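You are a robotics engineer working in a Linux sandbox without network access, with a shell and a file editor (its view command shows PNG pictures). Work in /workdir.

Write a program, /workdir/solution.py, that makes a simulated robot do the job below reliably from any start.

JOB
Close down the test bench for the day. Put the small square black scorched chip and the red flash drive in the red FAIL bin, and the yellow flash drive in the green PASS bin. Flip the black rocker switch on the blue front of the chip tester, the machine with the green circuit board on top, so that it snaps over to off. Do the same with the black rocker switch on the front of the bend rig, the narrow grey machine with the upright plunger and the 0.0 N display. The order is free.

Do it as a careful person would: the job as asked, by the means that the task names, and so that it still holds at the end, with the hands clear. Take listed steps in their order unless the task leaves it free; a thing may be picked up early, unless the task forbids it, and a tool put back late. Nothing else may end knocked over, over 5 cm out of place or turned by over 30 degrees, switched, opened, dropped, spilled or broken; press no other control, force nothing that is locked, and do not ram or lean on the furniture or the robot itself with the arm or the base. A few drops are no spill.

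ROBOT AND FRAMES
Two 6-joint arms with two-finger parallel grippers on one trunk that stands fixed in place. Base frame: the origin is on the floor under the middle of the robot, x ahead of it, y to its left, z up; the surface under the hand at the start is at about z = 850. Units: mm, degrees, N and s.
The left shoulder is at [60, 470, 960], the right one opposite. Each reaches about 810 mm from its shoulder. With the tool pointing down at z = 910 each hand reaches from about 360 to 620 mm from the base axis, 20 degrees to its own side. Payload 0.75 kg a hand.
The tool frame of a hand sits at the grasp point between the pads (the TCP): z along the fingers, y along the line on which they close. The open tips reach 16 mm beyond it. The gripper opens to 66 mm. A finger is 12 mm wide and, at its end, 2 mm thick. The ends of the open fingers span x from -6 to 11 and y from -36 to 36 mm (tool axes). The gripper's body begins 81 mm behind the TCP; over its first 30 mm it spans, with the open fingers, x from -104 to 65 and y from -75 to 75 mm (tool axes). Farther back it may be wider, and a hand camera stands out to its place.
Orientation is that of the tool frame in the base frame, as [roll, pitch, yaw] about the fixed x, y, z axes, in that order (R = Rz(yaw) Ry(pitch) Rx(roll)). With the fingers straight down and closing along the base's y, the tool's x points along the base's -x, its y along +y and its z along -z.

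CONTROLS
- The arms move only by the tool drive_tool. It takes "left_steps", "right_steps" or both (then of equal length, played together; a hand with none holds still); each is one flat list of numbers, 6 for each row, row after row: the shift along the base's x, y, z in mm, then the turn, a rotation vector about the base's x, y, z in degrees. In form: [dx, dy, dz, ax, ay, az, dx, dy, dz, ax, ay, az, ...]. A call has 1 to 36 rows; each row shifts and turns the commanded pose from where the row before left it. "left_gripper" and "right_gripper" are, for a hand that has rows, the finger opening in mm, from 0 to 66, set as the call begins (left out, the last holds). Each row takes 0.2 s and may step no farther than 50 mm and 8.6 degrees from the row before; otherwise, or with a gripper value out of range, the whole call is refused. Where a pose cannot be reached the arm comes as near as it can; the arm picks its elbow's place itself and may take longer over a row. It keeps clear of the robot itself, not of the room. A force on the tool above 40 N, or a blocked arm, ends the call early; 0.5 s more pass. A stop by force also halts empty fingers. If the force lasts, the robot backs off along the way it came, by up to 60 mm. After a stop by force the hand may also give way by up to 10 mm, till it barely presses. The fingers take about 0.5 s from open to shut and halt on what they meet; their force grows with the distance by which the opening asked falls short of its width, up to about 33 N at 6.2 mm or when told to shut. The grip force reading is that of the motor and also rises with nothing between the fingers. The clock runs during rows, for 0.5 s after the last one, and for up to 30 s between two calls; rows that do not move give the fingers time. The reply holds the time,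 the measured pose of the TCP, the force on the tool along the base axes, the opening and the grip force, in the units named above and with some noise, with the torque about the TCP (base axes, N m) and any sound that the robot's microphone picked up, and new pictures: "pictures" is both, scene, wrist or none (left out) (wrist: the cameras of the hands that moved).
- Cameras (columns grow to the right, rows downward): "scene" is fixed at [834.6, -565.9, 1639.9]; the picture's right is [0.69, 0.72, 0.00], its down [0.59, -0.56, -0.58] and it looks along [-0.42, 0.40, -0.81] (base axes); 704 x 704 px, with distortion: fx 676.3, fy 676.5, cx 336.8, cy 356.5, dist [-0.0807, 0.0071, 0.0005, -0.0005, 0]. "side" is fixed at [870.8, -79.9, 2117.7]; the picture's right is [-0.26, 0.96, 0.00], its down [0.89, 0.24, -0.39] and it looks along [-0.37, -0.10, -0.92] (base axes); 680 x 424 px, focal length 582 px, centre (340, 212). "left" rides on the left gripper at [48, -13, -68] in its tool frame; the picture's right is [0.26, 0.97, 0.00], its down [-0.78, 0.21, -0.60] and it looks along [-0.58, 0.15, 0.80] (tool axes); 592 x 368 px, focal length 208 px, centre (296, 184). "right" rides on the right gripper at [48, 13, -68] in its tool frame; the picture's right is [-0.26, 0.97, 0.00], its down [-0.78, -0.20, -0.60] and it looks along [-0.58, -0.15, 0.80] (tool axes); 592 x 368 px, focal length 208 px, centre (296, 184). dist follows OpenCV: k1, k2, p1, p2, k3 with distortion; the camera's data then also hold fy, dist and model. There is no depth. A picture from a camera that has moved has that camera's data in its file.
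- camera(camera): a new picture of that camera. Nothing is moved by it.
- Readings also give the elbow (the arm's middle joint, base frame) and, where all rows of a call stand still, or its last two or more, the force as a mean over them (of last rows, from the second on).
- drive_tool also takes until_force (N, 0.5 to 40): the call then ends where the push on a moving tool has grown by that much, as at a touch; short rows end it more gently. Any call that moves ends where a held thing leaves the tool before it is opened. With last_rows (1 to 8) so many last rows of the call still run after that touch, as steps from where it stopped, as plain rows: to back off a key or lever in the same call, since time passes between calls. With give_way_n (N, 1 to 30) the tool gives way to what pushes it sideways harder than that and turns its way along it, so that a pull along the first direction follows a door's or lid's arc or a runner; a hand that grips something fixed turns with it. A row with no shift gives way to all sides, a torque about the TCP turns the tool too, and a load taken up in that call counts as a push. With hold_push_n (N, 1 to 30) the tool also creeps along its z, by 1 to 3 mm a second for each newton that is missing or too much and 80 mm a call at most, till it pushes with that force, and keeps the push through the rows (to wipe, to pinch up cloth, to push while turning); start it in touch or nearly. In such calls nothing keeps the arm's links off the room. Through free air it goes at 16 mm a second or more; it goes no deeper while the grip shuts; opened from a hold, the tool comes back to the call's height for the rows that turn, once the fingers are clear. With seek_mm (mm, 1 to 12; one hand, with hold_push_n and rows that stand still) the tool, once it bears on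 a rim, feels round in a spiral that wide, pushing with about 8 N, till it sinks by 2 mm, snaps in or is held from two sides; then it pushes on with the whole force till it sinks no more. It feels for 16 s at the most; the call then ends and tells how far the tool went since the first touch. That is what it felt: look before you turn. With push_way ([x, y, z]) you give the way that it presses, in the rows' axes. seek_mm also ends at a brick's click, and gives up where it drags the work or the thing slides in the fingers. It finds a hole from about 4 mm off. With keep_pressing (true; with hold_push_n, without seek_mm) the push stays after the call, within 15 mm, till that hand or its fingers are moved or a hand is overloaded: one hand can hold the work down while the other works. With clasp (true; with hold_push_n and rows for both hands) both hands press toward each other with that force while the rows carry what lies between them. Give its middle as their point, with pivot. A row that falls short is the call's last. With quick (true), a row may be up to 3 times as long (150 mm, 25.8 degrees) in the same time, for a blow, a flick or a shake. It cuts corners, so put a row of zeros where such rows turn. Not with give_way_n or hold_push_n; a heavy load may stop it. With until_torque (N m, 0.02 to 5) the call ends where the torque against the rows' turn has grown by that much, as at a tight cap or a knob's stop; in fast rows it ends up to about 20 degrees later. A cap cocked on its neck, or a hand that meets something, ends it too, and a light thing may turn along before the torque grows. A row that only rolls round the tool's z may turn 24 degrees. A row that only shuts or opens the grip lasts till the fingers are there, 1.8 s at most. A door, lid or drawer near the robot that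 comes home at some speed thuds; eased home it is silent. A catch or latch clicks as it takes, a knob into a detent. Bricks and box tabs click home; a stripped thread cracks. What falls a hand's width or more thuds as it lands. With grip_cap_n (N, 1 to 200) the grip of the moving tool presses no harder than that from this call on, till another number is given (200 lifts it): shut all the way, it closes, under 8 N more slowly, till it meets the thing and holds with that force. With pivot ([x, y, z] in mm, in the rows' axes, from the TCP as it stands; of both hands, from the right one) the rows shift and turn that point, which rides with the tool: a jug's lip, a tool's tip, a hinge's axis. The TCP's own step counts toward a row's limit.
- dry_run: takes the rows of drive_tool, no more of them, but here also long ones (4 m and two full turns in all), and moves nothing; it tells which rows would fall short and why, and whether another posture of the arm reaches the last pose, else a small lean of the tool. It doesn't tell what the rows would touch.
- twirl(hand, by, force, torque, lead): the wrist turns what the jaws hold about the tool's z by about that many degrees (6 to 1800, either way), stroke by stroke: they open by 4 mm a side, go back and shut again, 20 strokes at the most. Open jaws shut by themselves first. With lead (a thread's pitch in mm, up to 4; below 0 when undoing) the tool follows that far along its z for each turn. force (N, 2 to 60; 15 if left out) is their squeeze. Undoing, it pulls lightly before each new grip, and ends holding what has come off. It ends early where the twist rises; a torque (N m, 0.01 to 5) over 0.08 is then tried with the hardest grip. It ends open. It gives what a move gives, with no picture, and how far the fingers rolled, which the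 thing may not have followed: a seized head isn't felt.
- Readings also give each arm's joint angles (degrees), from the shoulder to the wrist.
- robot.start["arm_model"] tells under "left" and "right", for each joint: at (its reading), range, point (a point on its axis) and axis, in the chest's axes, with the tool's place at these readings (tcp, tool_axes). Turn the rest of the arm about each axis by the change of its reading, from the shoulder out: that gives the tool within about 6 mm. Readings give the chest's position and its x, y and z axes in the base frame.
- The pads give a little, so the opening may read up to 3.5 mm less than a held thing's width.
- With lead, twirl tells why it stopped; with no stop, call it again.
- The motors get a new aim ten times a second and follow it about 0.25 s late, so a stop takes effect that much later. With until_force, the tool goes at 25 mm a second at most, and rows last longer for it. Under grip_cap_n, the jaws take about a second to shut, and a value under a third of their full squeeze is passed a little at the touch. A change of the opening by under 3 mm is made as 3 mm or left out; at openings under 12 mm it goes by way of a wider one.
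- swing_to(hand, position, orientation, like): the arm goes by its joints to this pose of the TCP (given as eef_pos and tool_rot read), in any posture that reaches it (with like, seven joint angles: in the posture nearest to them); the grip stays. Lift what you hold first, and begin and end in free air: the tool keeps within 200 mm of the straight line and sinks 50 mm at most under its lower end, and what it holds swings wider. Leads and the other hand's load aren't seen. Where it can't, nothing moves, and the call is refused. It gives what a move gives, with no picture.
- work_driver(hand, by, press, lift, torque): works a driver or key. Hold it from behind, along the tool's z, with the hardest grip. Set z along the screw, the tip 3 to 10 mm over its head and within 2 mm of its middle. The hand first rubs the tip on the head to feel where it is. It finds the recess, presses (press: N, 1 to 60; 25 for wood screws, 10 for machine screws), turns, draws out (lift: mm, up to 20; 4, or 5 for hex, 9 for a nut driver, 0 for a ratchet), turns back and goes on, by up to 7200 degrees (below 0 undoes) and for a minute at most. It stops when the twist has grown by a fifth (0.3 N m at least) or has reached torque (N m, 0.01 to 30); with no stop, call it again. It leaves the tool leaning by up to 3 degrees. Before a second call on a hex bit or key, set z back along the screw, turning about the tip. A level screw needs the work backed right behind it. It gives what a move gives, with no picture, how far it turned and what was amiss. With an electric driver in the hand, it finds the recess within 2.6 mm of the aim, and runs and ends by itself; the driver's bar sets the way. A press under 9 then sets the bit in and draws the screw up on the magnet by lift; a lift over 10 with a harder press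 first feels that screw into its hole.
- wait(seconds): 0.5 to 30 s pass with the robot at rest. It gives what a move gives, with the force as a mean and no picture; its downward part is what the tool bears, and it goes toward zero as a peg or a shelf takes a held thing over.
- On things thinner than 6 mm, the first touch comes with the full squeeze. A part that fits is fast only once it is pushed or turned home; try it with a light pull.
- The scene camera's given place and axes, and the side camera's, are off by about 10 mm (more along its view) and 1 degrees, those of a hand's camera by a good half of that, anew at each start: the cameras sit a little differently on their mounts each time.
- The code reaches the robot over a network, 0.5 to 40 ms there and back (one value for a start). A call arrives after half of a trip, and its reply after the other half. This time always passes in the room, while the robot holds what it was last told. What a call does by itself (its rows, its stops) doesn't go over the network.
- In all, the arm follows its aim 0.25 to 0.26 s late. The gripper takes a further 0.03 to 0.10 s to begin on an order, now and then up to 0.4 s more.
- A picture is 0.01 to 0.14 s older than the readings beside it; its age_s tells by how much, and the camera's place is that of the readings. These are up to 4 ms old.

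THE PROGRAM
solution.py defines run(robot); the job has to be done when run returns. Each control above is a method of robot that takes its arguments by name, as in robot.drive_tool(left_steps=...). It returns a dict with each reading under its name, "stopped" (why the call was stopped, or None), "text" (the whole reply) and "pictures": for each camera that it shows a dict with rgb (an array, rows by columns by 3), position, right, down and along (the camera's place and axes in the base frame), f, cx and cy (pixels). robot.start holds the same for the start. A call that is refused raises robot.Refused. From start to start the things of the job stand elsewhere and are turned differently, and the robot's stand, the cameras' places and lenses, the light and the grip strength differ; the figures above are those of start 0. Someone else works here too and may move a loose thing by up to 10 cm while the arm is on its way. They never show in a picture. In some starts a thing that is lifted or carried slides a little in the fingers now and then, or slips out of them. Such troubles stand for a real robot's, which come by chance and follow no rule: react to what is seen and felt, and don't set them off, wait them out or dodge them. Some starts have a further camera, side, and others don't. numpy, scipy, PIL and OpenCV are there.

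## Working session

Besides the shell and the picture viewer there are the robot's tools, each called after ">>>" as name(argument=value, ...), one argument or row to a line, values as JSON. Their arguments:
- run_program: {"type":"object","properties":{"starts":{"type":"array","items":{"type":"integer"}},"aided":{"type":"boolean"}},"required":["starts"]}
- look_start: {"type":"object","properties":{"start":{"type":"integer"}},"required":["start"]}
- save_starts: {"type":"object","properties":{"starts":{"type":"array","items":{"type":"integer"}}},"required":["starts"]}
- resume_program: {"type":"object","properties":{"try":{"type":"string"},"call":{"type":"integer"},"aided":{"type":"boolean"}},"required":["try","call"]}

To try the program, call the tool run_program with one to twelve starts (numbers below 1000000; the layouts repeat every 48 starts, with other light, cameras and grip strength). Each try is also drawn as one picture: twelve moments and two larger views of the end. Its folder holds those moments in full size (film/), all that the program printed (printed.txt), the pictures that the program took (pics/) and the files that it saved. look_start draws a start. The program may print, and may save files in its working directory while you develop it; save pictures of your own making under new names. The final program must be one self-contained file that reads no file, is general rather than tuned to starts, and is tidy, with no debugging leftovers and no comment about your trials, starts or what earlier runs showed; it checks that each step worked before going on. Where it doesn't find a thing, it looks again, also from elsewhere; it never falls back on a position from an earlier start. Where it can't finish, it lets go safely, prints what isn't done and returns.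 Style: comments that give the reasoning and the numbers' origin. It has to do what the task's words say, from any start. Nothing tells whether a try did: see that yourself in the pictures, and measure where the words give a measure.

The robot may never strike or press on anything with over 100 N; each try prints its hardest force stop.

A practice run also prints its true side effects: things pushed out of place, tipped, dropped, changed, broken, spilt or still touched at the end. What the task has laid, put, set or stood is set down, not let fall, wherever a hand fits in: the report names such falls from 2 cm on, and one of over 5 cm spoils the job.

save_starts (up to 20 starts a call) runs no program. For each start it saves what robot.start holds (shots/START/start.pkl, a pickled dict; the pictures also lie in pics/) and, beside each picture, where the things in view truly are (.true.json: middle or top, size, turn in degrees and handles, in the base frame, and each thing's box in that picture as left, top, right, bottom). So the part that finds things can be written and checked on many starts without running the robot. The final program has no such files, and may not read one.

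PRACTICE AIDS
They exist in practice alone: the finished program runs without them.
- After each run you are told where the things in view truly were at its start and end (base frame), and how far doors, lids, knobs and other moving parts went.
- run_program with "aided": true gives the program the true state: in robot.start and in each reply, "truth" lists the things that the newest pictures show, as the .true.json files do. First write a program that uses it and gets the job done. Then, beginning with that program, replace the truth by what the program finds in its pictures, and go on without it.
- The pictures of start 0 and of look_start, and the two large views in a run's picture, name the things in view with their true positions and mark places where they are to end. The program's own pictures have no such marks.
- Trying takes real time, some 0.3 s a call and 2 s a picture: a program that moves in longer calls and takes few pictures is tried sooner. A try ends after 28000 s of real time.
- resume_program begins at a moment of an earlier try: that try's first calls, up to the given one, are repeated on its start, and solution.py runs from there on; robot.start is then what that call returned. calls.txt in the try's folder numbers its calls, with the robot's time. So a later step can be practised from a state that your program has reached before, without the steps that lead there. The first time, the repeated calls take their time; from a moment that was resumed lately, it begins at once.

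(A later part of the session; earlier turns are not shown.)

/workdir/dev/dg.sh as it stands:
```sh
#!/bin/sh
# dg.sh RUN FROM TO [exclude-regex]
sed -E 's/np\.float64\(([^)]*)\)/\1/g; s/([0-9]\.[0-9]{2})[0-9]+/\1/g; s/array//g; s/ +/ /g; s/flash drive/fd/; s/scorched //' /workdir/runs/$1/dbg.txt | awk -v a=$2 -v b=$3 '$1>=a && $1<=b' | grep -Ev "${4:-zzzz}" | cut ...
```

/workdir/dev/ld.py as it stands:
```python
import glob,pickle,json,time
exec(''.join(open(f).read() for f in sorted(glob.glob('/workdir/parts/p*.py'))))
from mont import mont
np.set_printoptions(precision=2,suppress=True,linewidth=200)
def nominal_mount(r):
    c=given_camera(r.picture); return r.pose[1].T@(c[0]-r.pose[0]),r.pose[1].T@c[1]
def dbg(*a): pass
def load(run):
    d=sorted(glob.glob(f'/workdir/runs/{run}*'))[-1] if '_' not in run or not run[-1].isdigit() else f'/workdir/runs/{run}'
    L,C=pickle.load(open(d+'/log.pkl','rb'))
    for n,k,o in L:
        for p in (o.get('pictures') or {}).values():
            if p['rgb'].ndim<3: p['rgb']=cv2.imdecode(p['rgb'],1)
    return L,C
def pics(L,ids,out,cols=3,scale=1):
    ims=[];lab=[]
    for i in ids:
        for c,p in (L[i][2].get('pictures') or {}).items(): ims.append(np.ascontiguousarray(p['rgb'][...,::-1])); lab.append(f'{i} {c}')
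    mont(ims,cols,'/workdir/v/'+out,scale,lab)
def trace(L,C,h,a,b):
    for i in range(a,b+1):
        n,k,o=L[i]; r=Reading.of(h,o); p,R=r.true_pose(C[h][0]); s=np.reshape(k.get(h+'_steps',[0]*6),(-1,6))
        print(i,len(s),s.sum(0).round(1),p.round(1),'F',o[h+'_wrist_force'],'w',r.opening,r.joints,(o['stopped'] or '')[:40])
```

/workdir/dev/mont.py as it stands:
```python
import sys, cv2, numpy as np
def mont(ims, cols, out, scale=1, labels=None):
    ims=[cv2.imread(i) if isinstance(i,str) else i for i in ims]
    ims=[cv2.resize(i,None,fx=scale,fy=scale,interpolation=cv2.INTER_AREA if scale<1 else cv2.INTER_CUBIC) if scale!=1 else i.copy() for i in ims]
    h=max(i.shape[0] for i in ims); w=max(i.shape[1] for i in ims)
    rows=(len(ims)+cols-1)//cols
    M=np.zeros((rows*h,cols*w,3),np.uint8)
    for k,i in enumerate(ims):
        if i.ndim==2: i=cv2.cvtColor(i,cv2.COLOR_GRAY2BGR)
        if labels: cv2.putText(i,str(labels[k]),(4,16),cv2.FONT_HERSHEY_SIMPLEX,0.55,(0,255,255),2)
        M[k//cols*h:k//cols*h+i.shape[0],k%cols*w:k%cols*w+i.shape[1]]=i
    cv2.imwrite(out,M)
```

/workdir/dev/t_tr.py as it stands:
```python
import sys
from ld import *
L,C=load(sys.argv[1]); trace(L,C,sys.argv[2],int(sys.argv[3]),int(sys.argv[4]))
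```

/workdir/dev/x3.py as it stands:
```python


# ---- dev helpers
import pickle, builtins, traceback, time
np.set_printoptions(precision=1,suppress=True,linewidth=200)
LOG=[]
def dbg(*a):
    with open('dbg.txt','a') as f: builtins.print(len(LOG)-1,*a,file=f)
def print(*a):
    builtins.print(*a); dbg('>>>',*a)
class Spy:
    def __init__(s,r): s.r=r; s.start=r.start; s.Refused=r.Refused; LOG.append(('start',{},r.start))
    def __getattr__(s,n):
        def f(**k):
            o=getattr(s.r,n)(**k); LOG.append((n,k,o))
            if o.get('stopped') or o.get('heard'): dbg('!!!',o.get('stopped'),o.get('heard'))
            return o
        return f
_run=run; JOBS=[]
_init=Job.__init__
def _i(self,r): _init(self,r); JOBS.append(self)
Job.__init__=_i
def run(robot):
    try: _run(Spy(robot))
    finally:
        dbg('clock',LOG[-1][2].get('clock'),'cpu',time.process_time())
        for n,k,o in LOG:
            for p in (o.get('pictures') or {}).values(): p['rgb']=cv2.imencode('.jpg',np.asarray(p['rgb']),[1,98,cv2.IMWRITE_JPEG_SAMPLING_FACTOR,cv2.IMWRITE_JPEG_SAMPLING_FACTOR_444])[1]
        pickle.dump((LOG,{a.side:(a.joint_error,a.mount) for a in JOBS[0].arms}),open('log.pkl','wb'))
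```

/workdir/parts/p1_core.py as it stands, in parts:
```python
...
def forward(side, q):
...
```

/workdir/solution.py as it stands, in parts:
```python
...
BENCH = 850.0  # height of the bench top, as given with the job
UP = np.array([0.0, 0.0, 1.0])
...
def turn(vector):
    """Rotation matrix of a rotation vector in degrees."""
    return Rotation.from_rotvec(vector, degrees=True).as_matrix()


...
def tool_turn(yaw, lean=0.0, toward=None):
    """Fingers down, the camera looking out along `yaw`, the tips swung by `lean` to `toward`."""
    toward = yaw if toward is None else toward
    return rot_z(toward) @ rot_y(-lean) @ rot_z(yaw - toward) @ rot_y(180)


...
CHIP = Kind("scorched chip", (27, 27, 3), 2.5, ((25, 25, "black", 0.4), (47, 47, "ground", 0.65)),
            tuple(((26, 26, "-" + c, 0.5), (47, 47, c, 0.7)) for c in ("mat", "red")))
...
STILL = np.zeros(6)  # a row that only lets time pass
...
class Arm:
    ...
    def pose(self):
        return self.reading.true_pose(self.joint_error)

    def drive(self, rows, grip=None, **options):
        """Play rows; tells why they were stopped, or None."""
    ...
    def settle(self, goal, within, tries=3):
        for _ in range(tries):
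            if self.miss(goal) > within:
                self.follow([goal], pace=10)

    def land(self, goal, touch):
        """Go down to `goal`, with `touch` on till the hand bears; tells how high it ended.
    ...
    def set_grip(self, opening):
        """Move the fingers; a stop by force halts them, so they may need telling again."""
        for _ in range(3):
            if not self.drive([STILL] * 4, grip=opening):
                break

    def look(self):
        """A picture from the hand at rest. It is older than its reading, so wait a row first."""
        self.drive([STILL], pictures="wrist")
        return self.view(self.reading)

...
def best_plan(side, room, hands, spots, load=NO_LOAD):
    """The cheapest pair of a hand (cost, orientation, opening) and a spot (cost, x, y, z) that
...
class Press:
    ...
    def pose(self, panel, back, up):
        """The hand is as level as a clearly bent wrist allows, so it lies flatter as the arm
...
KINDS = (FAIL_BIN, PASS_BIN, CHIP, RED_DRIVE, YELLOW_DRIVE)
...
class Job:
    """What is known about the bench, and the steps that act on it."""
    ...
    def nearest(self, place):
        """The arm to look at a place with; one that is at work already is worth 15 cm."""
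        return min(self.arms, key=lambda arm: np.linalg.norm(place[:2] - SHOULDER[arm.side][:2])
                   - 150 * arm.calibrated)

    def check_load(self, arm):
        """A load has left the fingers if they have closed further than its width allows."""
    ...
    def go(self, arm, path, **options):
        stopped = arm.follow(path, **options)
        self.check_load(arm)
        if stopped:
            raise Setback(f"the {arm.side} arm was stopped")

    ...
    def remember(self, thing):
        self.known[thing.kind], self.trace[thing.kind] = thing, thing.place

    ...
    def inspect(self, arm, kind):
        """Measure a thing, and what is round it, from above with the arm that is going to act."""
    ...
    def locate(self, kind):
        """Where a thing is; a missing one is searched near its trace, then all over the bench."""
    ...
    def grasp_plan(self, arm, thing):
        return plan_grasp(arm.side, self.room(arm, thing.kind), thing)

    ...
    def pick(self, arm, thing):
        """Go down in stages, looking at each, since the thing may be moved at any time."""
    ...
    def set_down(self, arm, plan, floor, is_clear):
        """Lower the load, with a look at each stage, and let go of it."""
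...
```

```bash
cd /workdir/dev; sh dg.sh 013_start5 24 85 'see (red|yel|PASS)'; sh dg.sh 013_start14 20 60 'see (red|yel|PASS)'; grep -h -E "landed|clock" ../runs/013_*/dbg.txt | cut -c1-22 | tr '\n' ';'
```

```text
24 see chip [565. 57.] 52 0.8 None
24 grasp 70.86 [563.1 58.5 867.9] 51.0 [-39.5 47.3 58. 1.1 44.7 -2.1]
27 close 1 [-0.2 1.8] 2 0.85 [ 1.5 -0.1 0.3]
29 close 0.45 [-1.6 2.8] 1 0.84 [-1.6 0.3 -0.3]
31 close 0.18 [-3.2 3.8] 2 0.84 [-1.1 -0.4 -0.6]
37 landed -5.71
38 close 0 [-4.5 5.2] 2 0.75 [ 3.1 -2.3 -5.7]
39 width 26.0
40 !!! stopped in row 8 (left hand): the held thing left the tool; the commanded pose is now the measured one None
41 >>> Setback: the chip left the fingers.
41 choice left 33.30 (30.79, 107.84)
45 see FAIL bin [393.5 1.5] 4 0.9 None
45 see chip [543.9 74.7] 55 0.68 None
47 see chip [545.7 76.4] 54 0.81 None
47 grasp 33.80 [547.4 75.2 867.5] 51.0 [-39.3 53.7 41.9 0.9 69.5 -3.5]
50 close 1 [0.2 0.8] -2 0.85 [ 2. -0.2 -0.8]
52 close 0.45 [-1. 1.5] -1 0.86 [ 0.5 -1.1 4.7]
54 close 0.18 [-1.9 1.6] 0 0.89 [-2.3 0.1 -3.1]
59 landed -5.54
60 close 0 [-2.8 2.4] 0 0.83 [-0.6 -1.5 -5.5]
61 width 26.0
63 release 28.82 [425.8 0.7 878.2] [-55.1 40.9 65.1 11.2 55.4 14.7]
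70 landed -0.70
75 see FAIL bin [394. -1.] 4 0.81 None
75 see chip [428.2 3.8] 21 0.72 FAIL bin
75 choice left 3.95 (20.07, 97.81)
77 see FAIL bin [392.5 1.5] 3 0.84 None
77 see chip [428. 4.] 21 0.68 FAIL bin
79 grasp 4.84 [458.4 135.5 866. ] 43.0 [-40. 38.8 68.9 0. 72.4 -34. ]
82 close 1 [0.7 0.6] 0 0.89 [ 0.5 1.1 -0.4]
84 close 0.45 [0. 0.4] 0 0.87 [ 0. -1.2 3.7]
20 cal left 8 [ 41.6 -10.8 -71.7] [-0. 0.2 0.3 1.7 -0.2 1. ] 615
20 panel chip tester [709.2 475.4 886.6] 5.7 0.81
20 panel bend rig [731.3 244.6 882.7] 6.2 0.83
22 see FAIL bin [385. 120.] 97 0.91 None
22 see chip [514.5 395.5] 30 0.87 None
24 see chip [516.2 398.8] 31 0.85 None
24 grasp 3.30 [518.4 400. 866. ] 51.0 [ -8.7 28.1 87.8 0. 64.1 -39.7]
27 close 1 [-0.2 0.2] 0 0.84 [-0.7 -1.3 -3.5]
29 close 0.45 [-0. -0.] -1 0.84 [1.5 1.2 3.5]
31 close 0.18 [-0.8 -0.3] 0 0.82 [-0.8 1.5 0.2]
34 landed -2.87
35 close 0 [-0.4 -0.9] 0 0.78 [-0.6 -0.4 -2.9]
36 width 25.9
38 release 29.53 [386. 131.9 872. ] [-46. 28.6 85.6 0. 65.8 -46.6]
45 landed 0.78
50 see FAIL bin [384.5 120.5] 97 0.86 None
50 see chip [383.2 132.8] 2 0.84 FAIL bin
50 choice left 3.33 (22.94, 165.34)
52 see FAIL bin [385. 120.] 97 0.87 None
52 see chip [383.5 132. ] 2 0.85 FAIL bin
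54 grasp 3.02 [329.1 304. 866. ] 43.0 [-31.7 4.5 124.5 0. 51. -35.7]
58 close 1 [-0.5 0.4] 0 0.93 [-1.5 -1.2 -0.6]
60 close 0.45 [-0.5 0.1] 0 0.92 [ 0.9 -1.8 2.6]
46 landed -2.406775328;57 landed -2.393645673;77 landed -1.551839082;88 landed -3.034232066;111 landed -2.97991919;121 landed -0.97163975;165 clock 244.8 cpu 26;34 landed -1.240189647;47 landed -0.703659222;66 landed -1.264373363;77 landed 0.3974815712;96 landed -1.413114965;112 landed -0.46592688;159 clock 236.1 cpu 23;38 landed -2.106721273;49 landed 0.5924570293;79 landed -1.377701766;91 landed 0.4405456528;111 landed -2.41422929;123 landed -1.72612888;169 clock 251.9 cpu 26;34 landed -3.484694581;45 landed -0.739657274;64 landed -2.468351315;75 landed 1.2177548236;95 landed -2.892854965;106 landed 1.369545789;153 clock 237.0 cpu 26;34 landed -2.875237031;45 landed 0.7830932595;65 landed -1.479262487;76 landed -0.849096794;95 landed -2.526530520;107 landed 0.803393424;154 clock 242.5 cpu 26;37 landed -5.718534992;59 landed -5.545108229;70 landed -0.701856028;90 landed -4.982858257;101 landed 1.787718207;121 landed -5.44787034;134 landed 0.895712086;199 clock 303.6 cpu 36;
```

```bash
cd /workdir/dev && cat > t_lean.py <<'E'
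import sys,re,glob
import numpy as np
from ld import forward
for f in sorted(glob.glob('/workdir/runs/0*/dbg.txt')):
    ls=open(f).read().split('\n'); out=[]
    for l in ls:
        if ' grasp ' in l:
            q=np.array(re.findall(r'\[([^\]]*)\]',l)[-1].split(),float); R=forward('left',q)[1]
            lean=np.degrees(np.arcsin(R[2,0]))
        if ' width ' in l and float(l.split()[2])>23: out.append(f'{lean:.0f}:{l.split()[2]}')
        if 'left the tool' in l: out.append('SLIP')
    print(f.split('/')[3],' '.join(out),end=' | ')
E
python3 t_lean.py; python3 t_tr.py 013_start5 left 37 42 | cut -c1-200
```

```text
006_start0  | 006_start6  | 007_start0 -0:25.8 | 007_start2 -0:25.7 | 008_start0  | 008_start21  | 008_start24  | 008_start30  | 009_start22 30:25.9 -5:25.9 | 009_start30 -10:25.9 | 009_start6 -15:26.0 | 010_start0 -0:25.8 | 010_start1 -10:25.8 | 010_start2 -0:25.7 | 010_start3 -25:25.9 0:25.9 | 010_start4 -25:24.3 | 010_start5  | 010_start54 -15:25.8 | 010_start7 -10:25.8 | 010_start8 -10:25.8 | 010_start9 -5:25.8 | 011_start0 -0:25.8 -0:38.4 | 011_start21 -5:25.8 | 011_start28 -0:26.0 | 011_start33 -5:26.0 -0:25.2 0:33.2 | 011_start5 -30:26.0 SLIP | 011_start8 -10:25.8 | 013_start10 -0:25.9 | 013_start11 -10:25.9 | 013_start12 -0:25.8 | 013_start13 0:25.8 | 013_start14 -0:25.9 | 013_start5 -30:26.0 SLIP -15:26.0 | 37 2 [ 0.  0. -3.  0.  0.  0.] [565.4  58.6 862.1] F [4.5, -4.7, 11.2] w 50.8 [-39.4  46.9  59.2  -1.5  45.1  -4.7] 
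38 1 [0. 0. 0. 0. 0. 0.] [565.4  58.6 862.1] F [4.3, -4.0, 9.0] w 50.8 [-39.4  46.9  59.2  -1.5  45.1  -4.7] 
39 4 [0. 0. 0. 0. 0. 0.] [570.1  62.6 862.1] F [13.4, -8.6, 9.9] w 26.0 [-38.9  46.9  59.4  -1.2  44.3  -4.4] 
40 8 [-28.5  21.7  82.8   0.    0.    0. ] [539.2  82.9 914.9] F [3.3, -2.1, 0.9] w 0.0 [-39.3  36.8  66.7  -1.   50.2  -4.9] stopped in row 8 (left hand): the held t
41 3 [0. 0. 0. 0. 0. 0.] [539.2  82.9 914.9] F [3.7, -1.6, 1.5] w 0.0 [-39.3  36.8  66.7  -1.   50.2  -4.9] 
42 4 [-9.3  7.  30.3  0.   0.   0. ] [531.6  88.9 931.6] F [17.3, -13.9, -1.7] w 0.0 [-39.3  34.4  67.2  -1.1  53.1  -5. ] 
```

```bash
cd /workdir && cat > dev/x6.py <<'E'
import inspect as _ins
LEAN=[30]
def plan_grasp(side, room, thing):
    hands=[]
    for quarter in range(0,360,90):
        yaw=thing.yaw+quarter
        hands.append((0,tool_turn(yaw,LEAN[0]),51.))
    return best_plan(side, room, hands, [(0, *thing.place, thing.floor)])
def _work(self):
    for kind in KINDS: self.locate(kind)
    self.focus = self.known[CHIP].place - [0, 40]
    arm=self.nearest(self.known[CHIP].place)
    for lean in (30,30,35,40,45,30,25,-20):
        LEAN[0]=lean
        try:
            thing=self.inspect(arm,CHIP) if self.locate(CHIP) else None
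            plan=self.grasp_plan(arm,thing)
            self.pick(arm,thing)
            p,R=arm.pose
            for k in range(2):
                cv2.imwrite(f'h{len(LOG)}_{lean}.png',np.asarray(arm.look().lens['rgb'])[...,::-1])
                self.go(arm,[(p+[-100,-60,30],turn([15,-5,-19])@R),(p+[0,0,10],R)])
            cv2.imwrite(f'h{len(LOG)}_{lean}.png',np.asarray(arm.look().lens['rgb'])[...,::-1])
            print('held at lean',lean,arm.reading.opening)
            plan.pose=(plan.pose[0]+3*UP,plan.pose[1]); plan.opening=36
            self.set_down(arm,plan,BENCH,lambda v:True)
        except Setback as s: print(lean,s)
Job.work=_work
E
cat parts/p*.py dev/x3.py dev/x6.py > solution.py
```

```text
(no output)
```

>>> run_program(
  starts=[14],
  aided=true,
)

```text
start 14: the program ran to its end; ended at 100 s after 62 calls; force stops 0; side effects: chip d was dropped, not set down; scorched chip was let fall 10 cm into its place; picture: runs/014_start14/film.png
truly, at the start (base frame, mm): chip tester power switch middle [705.0, 467.0, 888.0], turned to 7.0 degrees (shut -7.0, open 7.0); bend rig power switch middle [727.0, 235.0, 883.0], turned to 7.0 degrees (shut -7.0, open 7.0); flash drive middle [331.0, 301.0, 855.0], turned 4.0 degrees; fail bin middle [381.0, 117.0, 875.0], turned 6.0 degrees; flash drive middle [444.0, 311.0, 855.0], turned 147.0 degrees; pass bin middle [265.0, 611.0, 875.0], turned -67.0 degrees; scorched chip middle [515.0, 393.0, 852.0], turned 120.0 degrees; memory card middle [545.0, 8.0, 852.0], turned -75.0 degrees; flash module middle [531.0, 107.0, 851.0], turned -80.0 degrees; flash module middle [585.0, 117.0, 851.0], turned -91.0 degrees; cleanroom wiper middle [591.0, -103.0, 853.0], its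 own corners [[530.0, -58.0, 851.0], [529.0, -64.0, 851.0], [534.0, -65.0, 852.0], [540.0, -61.0, 854.0]], 30% lying open; test board middle [537.0, 253.0, 852.0], turned -82.0 degrees; memory module middle [657.0, 99.0, 852.0], turned -83.0 degrees; plastic tweezers middle [663.0, 416.0, 854.0], turned -77.0 degrees; chip tester test dial middle [689.0, 576.0, 894.0], turned to -30.0 degrees (shut -30.0, open 30.0); chip tester start button middle [704.0, 511.0, 899.0], slid to -0.0 (shut 0.0, open 2.0)
truly, at the end (base frame, mm): chip tester power switch middle [705.0, 467.0, 888.0], turned to 7.0 degrees (shut -7.0, open 7.0); bend rig power switch middle [727.0, 235.0, 883.0], turned to 7.0 degrees (shut -7.0, open 7.0); flash drive middle [331.0, 301.0, 855.0], turned 4.0 degrees; fail bin middle [381.0, 117.0, 875.0], turned 6.0 degrees; flash drive middle [443.0, 311.0, 855.0], turned 147.0 degrees; pass bin middle [265.0, 611.0, 875.0], turned -67.0 degrees; scorched chip middle [407.0, 333.0, 856.0], turned 101.0 degrees; test board middle [537.0, 253.0, 852.0], turned -82.0 degrees; solid-state drive middle [619.0, -472.0, 855.0], turned 5.0 degrees; solid-state drive middle [609.0, -368.0, 855.0], turned 4.0 degrees; antistatic foam pad middle [630.0, -592.0, 863.0]; flash module middle [531.0, 107.0, 851.0], turned -80.0 degrees; test board middle [642.0, 258.0, 852.0], turned -89.0 degrees; plastic tweezers middle [663.0, 416.0, 854.0], turned -77.0 degrees; solid-state drive middle [600.0, -263.0, 855.0], turned 7.0 degrees; flash module middle [585.0, 117.0, 851.0], turned -91.0 degrees
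truly, parts that move: chip tester power switch turns from -7 (shut) to 7 (open) degrees: 7 at the start, 7 to 7 on the way, 7 at the end; bend rig power switch turns from -7 (shut) to 7 (open) degrees: 7 at the start, 7 to 7 on the way, 7 at the end; chip tester test dial turns from -30 (shut) to 30 (open) degrees: -30 at the start, -30 to -30 on the way, -30 at the end; chip tester start button slides from 0 (shut) to 2 (open) mm: -0 at the start, -0 to -0 on the way, -0 at the end; bend rig zero button slides from 0 (shut) to 2 (open) mm: -0 at the start, -0 to -0 on the way, -0 at the end; bend rig ram slides from 0 (shut) to 20 (open) mm: -0 at the start, -0 to -0 on the way, -0 at the end; chip tester socket lid turns from 0 (shut) to 105 (open) degrees: -0 at the start, -0 to -0 on the way, -0 at the end
30 the scorched chip left the fingers
30 the left hand has no room to take the scorched chip
35 the left hand has no room to take the scorched chip
40 the left hand has no room to take the scorched chip
45 the scorched chip has moved
30 the left hand has no room to take the scorched chip
25 the left hand has no room to take the scorched chip
-20 the left hand has no room to take the scorched chip
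Not done: the scorched chip is not seen in the FAIL bin; the red flash drive is not seen in the FAIL bin; the yellow flash drive is not seen in the PASS bin; the chip tester is not seen to be off; the bend rig is not seen to be off.
```

```bash
cd /workdir/dev; sh dg.sh 014_start14 22 62 'see (red|yel|PASS|FAIL)'; ls ../runs/014_start14; python3 t_tr.py 014_start14 left 29 40 | cut -c1-160; cat > t_x.py <<'E'
from ld import *
L,C=load('014_start14')
ids=[i for i in range(28,len(L)) if L[i][2].get('pictures')]
print(ids)
ims=[cv2.resize(np.ascontiguousarray(L[i][2]['pictures']['left']['rgb'][80:220,220:380,::-1]),None,fx=3,fy=3,interpolation=cv2.INTER_CUBIC) for i in ids[:4]]
mont(ims,2,'/workdir/v/a.png',1,[str(i) for i in ids[:4]])
E
python3 t_x.py
```

```text
22 see chip [516.5 398.5] 31 0.84 None
22 grasp 6.43 [514.5 397.3 867.9] 51.0 [-18.6 18.7 109.2 38.2 38. -77.3]
26 close 1 [-1.2 -0.2] 0 0.86 [0.3 0.8 1.4]
28 close 0.45 [-1.7 -0.7] 0 0.84 [ 1.6 -0.9 3.7]
30 close 0.18 [-2.3 -1. ] -1 0.85 [ 0.1 -0.9 1.4]
34 landed -2.98
35 close 0 [-2.6 -0.9] 0 0.83 [ 0.7 0.3 -3. ]
36 width 25.9
42 !!! stopped in row 5 (left hand): the held thing left the tool; the commanded pose is now the measured one thud
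43 >>> 30 the chip left the fingers
45 see chip [410.6 336.9] 11 0.64 None
45 >>> 30 the left hand has no room to take the chip
47 see chip [410.3 337.1] 12 0.66 None
47 >>> 35 the left hand has no room to take the chip
49 see chip [410.6 336.9] 13 0.67 None
49 >>> 40 the left hand has no room to take the chip
51 see chip [410.3 336.6] 11 0.66 None
51 grasp 56.80 [403.7 335.4 867. ] 51.0 [ -38.2 5.4 139.3 86.6 32.4 -125.3]
53 close 1 [-1.2 3.8] 61 0.45 [ 0.4 -3.1 -1. ]
55 close 0.45 [-2.5 3. ] 62 0.38 [-0.8 -0.3 5.5]
55 >>> 45 the chip has moved
58 see chip [410.1 336.9] 11 0.65 None
58 >>> 30 the left hand has no room to take the chip
60 see chip [410.3 336.6] 10 0.65 None
60 >>> 25 the left hand has no room to take the chip
62 see chip [410.6 336.9] 12 0.66 None
62 >>> -20 the left hand has no room to take the chip
62 >>> Not done: the chip is not seen in the FAIL bin; the red fd is not seen in the FAIL bin; the yellow flash drive is not seen in the PASS bin; the chip tester is not 
62 clock 100.1 cpu 16.48
calls.txt
dbg.txt
film
film.png
h39_30.png
h41_30.png
log.pkl
pics
printed.txt
solution.py
29 4 [  5.5   4.9 -24.6   0.3   0.4   0.3] [508.6 393.2 883.1] F [1.9, -0.7, 5.0] w 50.9 [-19.4  16.  109.1  34.8  40.4 -76.6] 
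30 1 [0. 0. 0. 0. 0. 0.] [508.7 393.2 883.1] F [1.2, -1.2, 6.0] w 50.9 [-19.4  16.  109.1  34.8  40.4 -76.6] 
31 5 [  4.4   3.9 -15.3   0.1  -0.1  -0. ] [512.9 397.1 867.7] F [1.7, -1.0, 5.8] w 50.9 [-18.7  18.3 109.2  36.5  38.4 -78.1] 
32 2 [ 0.   0.  -2.7  0.   0.   0. ] [513.4 397.7 865.4] F [0.9, -2.2, 5.6] w 50.9 [-18.6  18.6 109.3  36.8  38.  -78.4] 
33 2 [ 0.   0.  -2.7  0.   0.   0. ] [513.8 397.7 865.2] F [-1.6, -2.5, 8.6] w 51.2 [-18.6  18.6 109.3  36.9  37.9 -78.7] 
34 2 [ 0.   0.  -2.7  0.   0.   0. ] [513.9 397.4 864.9] F [-0.6, -2.2, 14.1] w 51.5 [-18.8  18.6 109.5  37.8  37.7 -79.3] 
35 1 [0. 0. 0. 0. 0. 0.] [513.9 397.4 864.9] F [-1.2, -1.8, 13.9] w 51.5 [-18.8  18.6 109.5  37.8  37.7 -79.3] 
36 4 [0. 0. 0. 0. 0. 0.] [514.4 397.8 865. ] F [-7.2, 0.1, 10.4] w 25.9 [-18.7  18.6 109.5  37.9  37.6 -79.3] 
37 7 [-28.4 -17.   80.1   0.    0.    0. ] [482.2 385.  922. ] F [0.9, 0.8, -8.3] w 25.9 [-22.3   9.7 109.5  31.   49.  -73.3] 
38 3 [-7.5 -5.3 23.8  0.   0.   0. ] [475.4 379.1 945.7] F [0.6, 0.6, -8.2] w 25.9 [-23.6   6.9 108.2  29.7  53.1 -72. ] 
39 1 [0. 0. 0. 0. 0. 0.] [475.4 379.1 945.7] F [1.2, 0.3, -8.6] w 25.9 [-23.6   6.9 108.2  29.7  53.1 -72. ] 
40 9 [ 0.  0. 10. -0.  0. -0.] [478.8 377.2 970.4] F [-11.7, 4.3, -1.7] w 25.9 [-23.7   5.  105.9  28.8  55.4 -70.3] 
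[28, 30, 35, 39, 41, 45, 47, 49, 51, 53, 55, 58, 60, 62]
```

View /workdir/v/a.png

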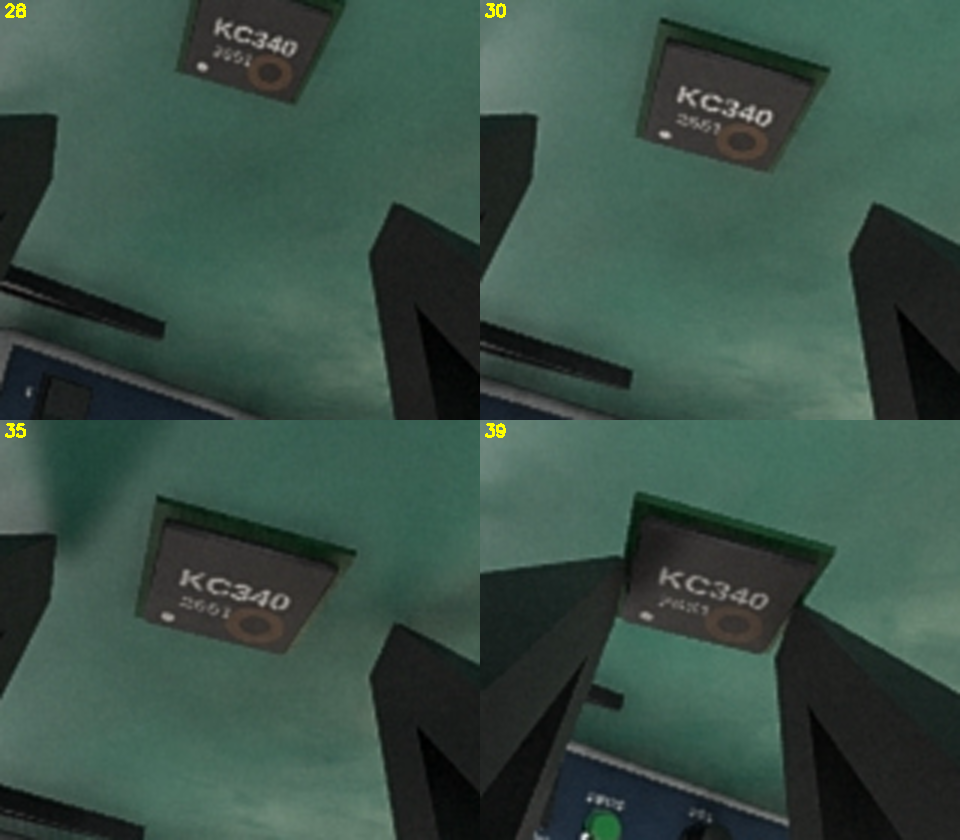

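```bash
cd /workdir/dev && cat > t_x.py <<'E'
from ld import *
ims=[cv2.resize(cv2.imread(f'/workdir/runs/014_start14/h{i}_30.png')[90:180,245:345],None,fx=5,fy=5,interpolation=cv2.INTER_CUBIC) for i in (39,41)]
mont(ims,2,'/workdir/v/a.png',1,['39','41'])
L,C=load('014_start14')
for i in range(35,44): print(i,L[i][2]['clock'],L[i][2]['left_grip_width'],L[i][2]['left_finger_force'])
E
python3 t_x.py
```

```text
35 61.9 51.5 0.9
36 63.5 25.9 33.3
37 65.5 25.9 33.2
38 66.6 25.9 33.0
39 67.3 25.9 32.5
40 69.7 25.9 32.8
41 70.4 25.9 33.1
42 72.5 0.0 25.4
43 73.6 0.0 25.3
```

View /workdir/v/a.png

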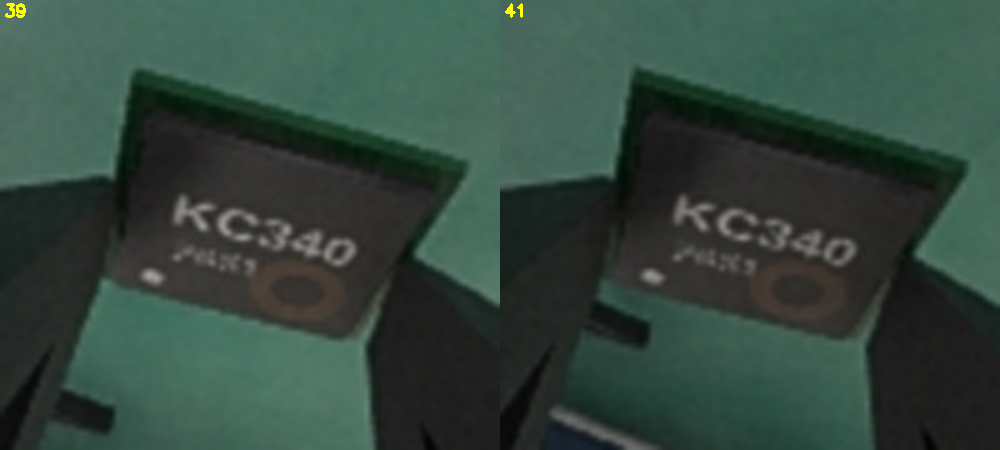

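```bash
cd /workdir && cat > dev/x6.py <<'E'
LEAN=[30]
def plan_grasp(side, room, thing):
    hands=[]
    for quarter in range(0,360,90):
        yaw=thing.yaw+quarter
        hands.append((0,tool_turn(yaw,LEAN[0]),51.))
    return best_plan(side, room, hands, [(0, *thing.place, thing.floor)])
_rise=Job.rise
def _r(self,arm):
    if not arm.load: _rise(self,arm)
Job.rise=_r
CASES=[(30,200),(0,200),(30,12),(20,200),(30,200),(40,12),(40,200),(30,12)]
def _work(self):
    for kind in KINDS: self.locate(kind)
    self.focus = self.known[CHIP].place - [0, 40]
    arm=self.nearest(self.known[CHIP].place)
    for lean,cap in CASES:
        LEAN[0]=lean; t0=None
        try:
            thing=self.inspect(arm,CHIP) if self.locate(CHIP) else None
            plan=self.grasp_plan(arm,thing)
            arm.drive([STILL],grip_cap_n=cap)
            self.pick(arm,thing); t0=arm.reply['clock']
            p,R=arm.pose
            self.go(arm,[(p+[0,0,40],R)],pace=15)
            p,R=arm.pose
            cv2.imwrite(f'h{len(LOG)}_{lean}.png',np.asarray(arm.look().lens['rgb'])[...,::-1])
            for k in range(5):
                rows=[[-20,-10,3,3,-1,-4],[20,10,-3,-3,1,4],[10,20,0,0,0,5],[-10,-20,0,0,0,-5]]*6
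                arm.drive(rows); self.check_load(arm)
            cv2.imwrite(f'h{len(LOG)}_{lean}.png',np.asarray(arm.look().lens['rgb'])[...,::-1])
            print(lean,cap,'held',round(arm.reply['clock']-t0),arm.reading.opening,arm.reply[arm.side+'_finger_force'],round(p[2]))
            arm.land((plan.pose[0],plan.pose[1]),False); arm.load=None; arm.set_grip(45); self.remember(thing)
        except Setback as s: print(lean,cap,s,t0 and round(arm.reply['clock']-t0))
Job.work=_work
Job.report=lambda s:None
E
cat parts/p*.py dev/x3.py dev/x6.py > solution.py
```

```text
(no output)
```

>>> run_program(
  starts=[14,13],
  aided=true,
)

```text
start 14: the program ran to its end; ended at 362 s after 205 calls; force stops 0; side effects: none; picture: runs/015_start14/film.png
truly, at the start (base frame, mm): chip tester power switch middle [705.0, 467.0, 888.0], turned to 7.0 degrees (shut -7.0, open 7.0); bend rig power switch middle [727.0, 235.0, 883.0], turned to 7.0 degrees (shut -7.0, open 7.0); flash drive middle [331.0, 301.0, 855.0], turned 4.0 degrees; fail bin middle [381.0, 117.0, 875.0], turned 6.0 degrees; flash drive middle [444.0, 311.0, 855.0], turned 147.0 degrees; pass bin middle [265.0, 611.0, 875.0], turned -67.0 degrees; scorched chip middle [515.0, 393.0, 852.0], turned 120.0 degrees; memory card middle [545.0, 8.0, 852.0], turned -75.0 degrees; flash module middle [531.0, 107.0, 851.0], turned -80.0 degrees; flash module middle [585.0, 117.0, 851.0], turned -91.0 degrees; cleanroom wiper middle [591.0, -103.0, 853.0], its own corners [[530.0, -58.0, 851.0], [529.0, -64.0, 851.0], [534.0, -65.0, 852.0], [540.0, -61.0, 854.0]], 30% lying open; test board middle [537.0, 253.0, 852.0], turned -82.0 degrees; memory module middle [657.0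, 99.0, 852.0], turned -83.0 degrees; plastic tweezers middle [663.0, 416.0, 854.0], turned -77.0 degrees; chip tester test dial middle [689.0, 576.0, 894.0], turned to -30.0 degrees (shut -30.0, open 30.0); chip tester start button middle [704.0, 511.0, 899.0], slid to -0.0 (shut 0.0, open 2.0)
truly, at the end (base frame, mm): chip tester power switch middle [705.0, 467.0, 888.0], turned to 7.0 degrees (shut -7.0, open 7.0); bend rig power switch middle [727.0, 235.0, 883.0], turned to 7.0 degrees (shut -7.0, open 7.0); flash drive middle [331.0, 301.0, 855.0], turned 4.0 degrees; fail bin middle [381.0, 117.0, 875.0], turned 6.0 degrees; flash drive middle [444.0, 311.0, 855.0], turned 147.0 degrees; pass bin middle [265.0, 611.0, 875.0], turned -67.0 degrees; scorched chip middle [557.0, 439.0, 852.0], turned 97.0 degrees; test board middle [537.0, 253.0, 852.0], turned -82.0 degrees; plastic tweezers middle [663.0, 416.0, 854.0], turned -77.0 degrees; test board middle [642.0, 258.0, 852.0], turned -89.0 degrees; chip tester start button middle [704.0, 511.0, 899.0], slid to -0.0 (shut 0.0, open 2.0); bend rig zero button middle [725.0, 277.0, 894.0], slid to -0.0 (shut 0.0, open 2.0); flash module middle [531.0, 107.0, 851.0], turned -80.0 degrees; flash module middle [585.0, 117.0, 851.0], turned -91.0 degrees; chip tester test dial middle [689.0, 576.0, 894.0], turned to -30.0 degrees (shut -30.0, open 30.0); memory module middle [657.0, 99.0, 852.0], turned -83.0 degrees
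truly, parts that move: chip tester power switch turns from -7 (shut) to 7 (open) degrees: 7 at the start, 7 to 7 on the way, 7 at the end; bend rig power switch turns from -7 (shut) to 7 (open) degrees: 7 at the start, 7 to 7 on the way, 7 at the end; chip tester test dial turns from -30 (shut) to 30 (open) degrees: -30 at the start, -30 to -30 on the way, -30 at the end; chip tester start button slides from 0 (shut) to 2 (open) mm: -0 at the start, -0 to -0 on the way, -0 at the end; bend rig zero button slides from 0 (shut) to 2 (open) mm: -0 at the start, -0 to -0 on the way, -0 at the end; bend rig ram slides from 0 (shut) to 20 (open) mm: -0 at the start, -0 to -0 on the way, -0 at the end; chip tester socket lid turns from 0 (shut) to 105 (open) degrees: -0 at the start, -0 to -0 on the way, -0 at the end
30 200 the scorched chip left the fingers 15
0 200 held 30 25.3 32.6 878
30 12 held 30 26.2 9.8 883
20 200 the scorched chip left the fingers 12
30 200 the scorched chip left the fingers 24
40 12 the fingers missed the scorched chip None
40 200 the scorched chip left the fingers 13
30 12 the scorched chip has moved None

start 13: the program ran to its end; ended at 250 s after 144 calls; force stops 0; side effects: none; picture: runs/015_start13/film.png
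truly, at the start (base frame, mm): chip tester power switch middle [722.0, 406.0, 888.0], turned to 7.0 degrees (shut -7.0, open 7.0); bend rig power switch middle [731.0, 173.0, 883.0], turned to 7.0 degrees (shut -7.0, open 7.0); flash drive middle [361.0, 252.0, 855.0], turned -162.0 degrees; fail bin middle [391.0, 27.0, 875.0], turned 74.0 degrees; flash drive middle [546.0, 390.0, 855.0], turned 144.0 degrees; pass bin middle [344.0, 607.0, 875.0], turned -82.0 degrees; scorched chip middle [587.0, 333.0, 852.0], turned -134.0 degrees; solid-state drive middle [619.0, -422.0, 855.0], turned 1.0 degrees; solid-state drive middle [623.0, -527.0, 855.0], turned 2.0 degrees; antistatic foam pad middle [593.0, -648.0, 863.0]; drive copier mode dial middle [678.0, -506.0, 891.0], turned to -60.0 degrees (shut -60.0, open 60.0); solid-state drive middle [614.0, -317.0, 855.0], turned 4.0 degrees; drive copier start button middle [689.0, -570.0, 896.0], slid to -0.0 (shut 0.0, open 2.0); drive copier stop button middle [691.0, -612.0, 896.0], slid to -0.0 (shut 0.0, open 2.0); test board middle [578.0, 202.0, 852.0], turned -85.0 degrees; drive copier power switch middle [692.0, -685.0, 885.0], turned to 7.0 degrees (shut -7.0, open 7.0)
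truly, at the end (base frame, mm): chip tester power switch middle [722.0, 406.0, 888.0], turned to 7.0 degrees (shut -7.0, open 7.0); bend rig power switch middle [731.0, 173.0, 883.0], turned to 7.0 degrees (shut -7.0, open 7.0); flash drive middle [361.0, 252.0, 855.0], turned -162.0 degrees; fail bin middle [391.0, 27.0, 875.0], turned 74.0 degrees; flash drive middle [616.0, 423.0, 855.0], turned 148.0 degrees; pass bin middle [344.0, 607.0, 875.0], turned -82.0 degrees; scorched chip middle [573.0, 337.0, 852.0], turned -141.0 degrees; test board middle [578.0, 202.0, 852.0], turned -85.0 degrees; chip tester start button middle [722.0, 449.0, 899.0], slid to -0.0 (shut 0.0, open 2.0); plastic tweezers middle [712.0, 358.0, 854.0], turned -80.0 degrees; chip tester test dial middle [711.0, 515.0, 894.0], turned to -30.0 degrees (shut -30.0, open 30.0); bend rig zero button middle [732.0, 214.0, 894.0], slid to -0.0 (shut 0.0, open 2.0); test board middle [683.0, 201.0, 852.0], turned -92.0 degrees; solid-state drive middle [619.0, -422.0, 855.0], turned 1.0 degrees; bend rig ram middle [827.0, 242.0, 1113.0], slid to -0.0 (shut 0.0, open 20.0); solid-state drive middle [623.0, -527.0, 855.0], turned 2.0 degrees
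truly, parts that move: chip tester power switch turns from -7 (shut) to 7 (open) degrees: 7 at the start, 7 to 7 on the way, 7 at the end; bend rig power switch turns from -7 (shut) to 7 (open) degrees: 7 at the start, 7 to 7 on the way, 7 at the end; drive copier mode dial turns from -60 (shut) to 60 (open) degrees: -60 at the start, -60 to -60 on the way, -60 at the end; drive copier start button slides from 0 (shut) to 2 (open) mm: -0 at the start, -0 to -0 on the way, -0 at the end; drive copier stop button slides from 0 (shut) to 2 (open) mm: -0 at the start, -0 to -0 on the way, -0 at the end; drive copier power switch turns from -7 (shut) to 7 (open) degrees: 7 at the start, 7 to 7 on the way, 7 at the end; chip tester test dial turns from -30 (shut) to 30 (open) degrees: -30 at the start, -30 to -30 on the way, -30 at the end; chip tester start button slides from 0 (shut) to 2 (open) mm: -0 at the start, -0 to -0 on the way, -0 at the end
30 200 held 29 22.6 33.2 870
0 200 held 29 24.0 33.3 879
30 12 held 29 26.2 9.2 871
20 200 the scorched chip left the fingers 6
30 200 the left hand has no room to take the scorched chip None
40 12 the left hand has no room to take the scorched chip None
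40 200 the left hand has no room to take the scorched chip None
30 12 the left hand has no room to take the scorched chip None
```

```bash
cd /workdir/dev; grep -n -B8 "missed" ../runs/015_start14/dbg.txt | cut -c1-120; grep -B5 "has moved" ../runs/015_start14/dbg.txt | cut -c1-120; ls ../runs/015_start13/h*; cat > t_x.py <<'E'
from ld import *
import re
fs=sorted(glob.glob('/workdir/runs/015_start13/h*.png'),key=lambda f:int(re.findall(r'h(\d+)_',f)[0]))[:6]
ims=[cv2.resize(cv2.imread(f)[90:180,245:345],None,fx=3,fy=3,interpolation=cv2.INTER_CUBIC) for f in fs[0::2]+fs[1::2]]
mont(ims,3,'/workdir/v/a.png',1,[f[-11:] for f in fs[0::2]+fs[1::2]])
E
python3 t_x.py
```

```text
83-153    see yellow flash drive [452.2 313. ] 147 0.87 None
84-154 grasp 9.864550003890201 [495.4 377.7 867.4] 51.0 [  4.7  28.5  97.2 -44.1  66.8 118.4]
85-159   close 1 [-2.8 -0.2] -88 0.87 [ 0.  -0.1 -2.7]
86-161   close 0.45 [-2.5  0.1] -88 0.84 [ 0.1  2.1 14.6]
87-163   close 0.18 [-3.2  1.2] -88 0.82 [-2.1 -2.4  1.3]
88-168 landed -1.9262554463761035
89-169   close 0 [-2.9  2.4] -88 0.76 [ 1.6  1.3 -1.9]
90-170 width 34.2
91:171 >>> 40 12 the fingers missed the scorched chip None
198    see scorched chip [496.3 383.6] 6 0.85 None
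198    see yellow flash drive [452.  312.5] 147 0.87 None
199 grasp 3.8688806892206227 [493.9 383.3 867.9] 51.0 [-16.2  12.7 118.9  28.9  23.  -46.4]
203   close 1 [-2.2 -0.2] 1 0.88 [ 0.6 -0.1  0.8]
205   close 0.45 [-26.4 -25.1] -6 0.0 [ 0.2 -2.9  2.8]
205 >>> 30 12 the scorched chip has moved None
../runs/015_start13/h105_30.png
../runs/015_start13/h128_20.png
../runs/015_start13/h39_30.png
../runs/015_start13/h45_30.png
../runs/015_start13/h68_0.png
../runs/015_start13/h74_0.png
../runs/015_start13/h99_30.png
```

View /workdir/v/a.png

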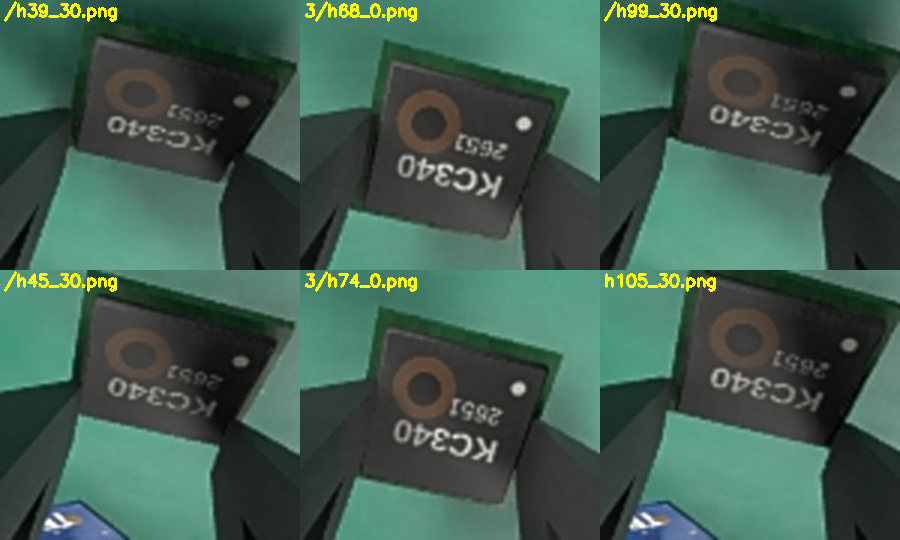

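```bash
cd /workdir && python3 - <<'E'
s=open('dev/x6.py').read()
s=s.replace("CASES=[(30,200),(0,200),(30,12),(20,200),(30,200),(40,12),(40,200),(30,12)]","CASES=[(30,8),(40,8),(20,8),(30,5),(0,8),(40,12),(20,12),(35,5)]")
s=s.replace("            arm.drive([STILL],grip_cap_n=cap)\n            self.pick(arm,thing); t0=arm.reply['clock']\n","            arm.drive([STILL],grip_cap_n=200)\n            self.pick(arm,thing); t0=arm.reply['clock']\n            arm.drive([STILL],grip_cap_n=cap); dbg('eased',arm.reading.opening,arm.reply[arm.side+'_finger_force'])\n")
s=s.replace("            arm.land((plan.pose[0],plan.pose[1]),False)","            arm.settle((plan.pose[0]+20*UP,plan.pose[1]),3); arm.land((plan.pose[0],plan.pose[1]),False)")
s=s.replace("for quarter in range(0,360,90):\n        yaw=thing.yaw+quarter\n        hands.append((0,","for quarter,sk in product(range(0,360,90),(0,-12,12)):\n        yaw=thing.yaw+quarter+sk\n        hands.append((abs(sk),")
open('dev/x6.py','w').write(s)
E
cat parts/p*.py dev/x3.py dev/x6.py > solution.py
```

```text
(no output)
```

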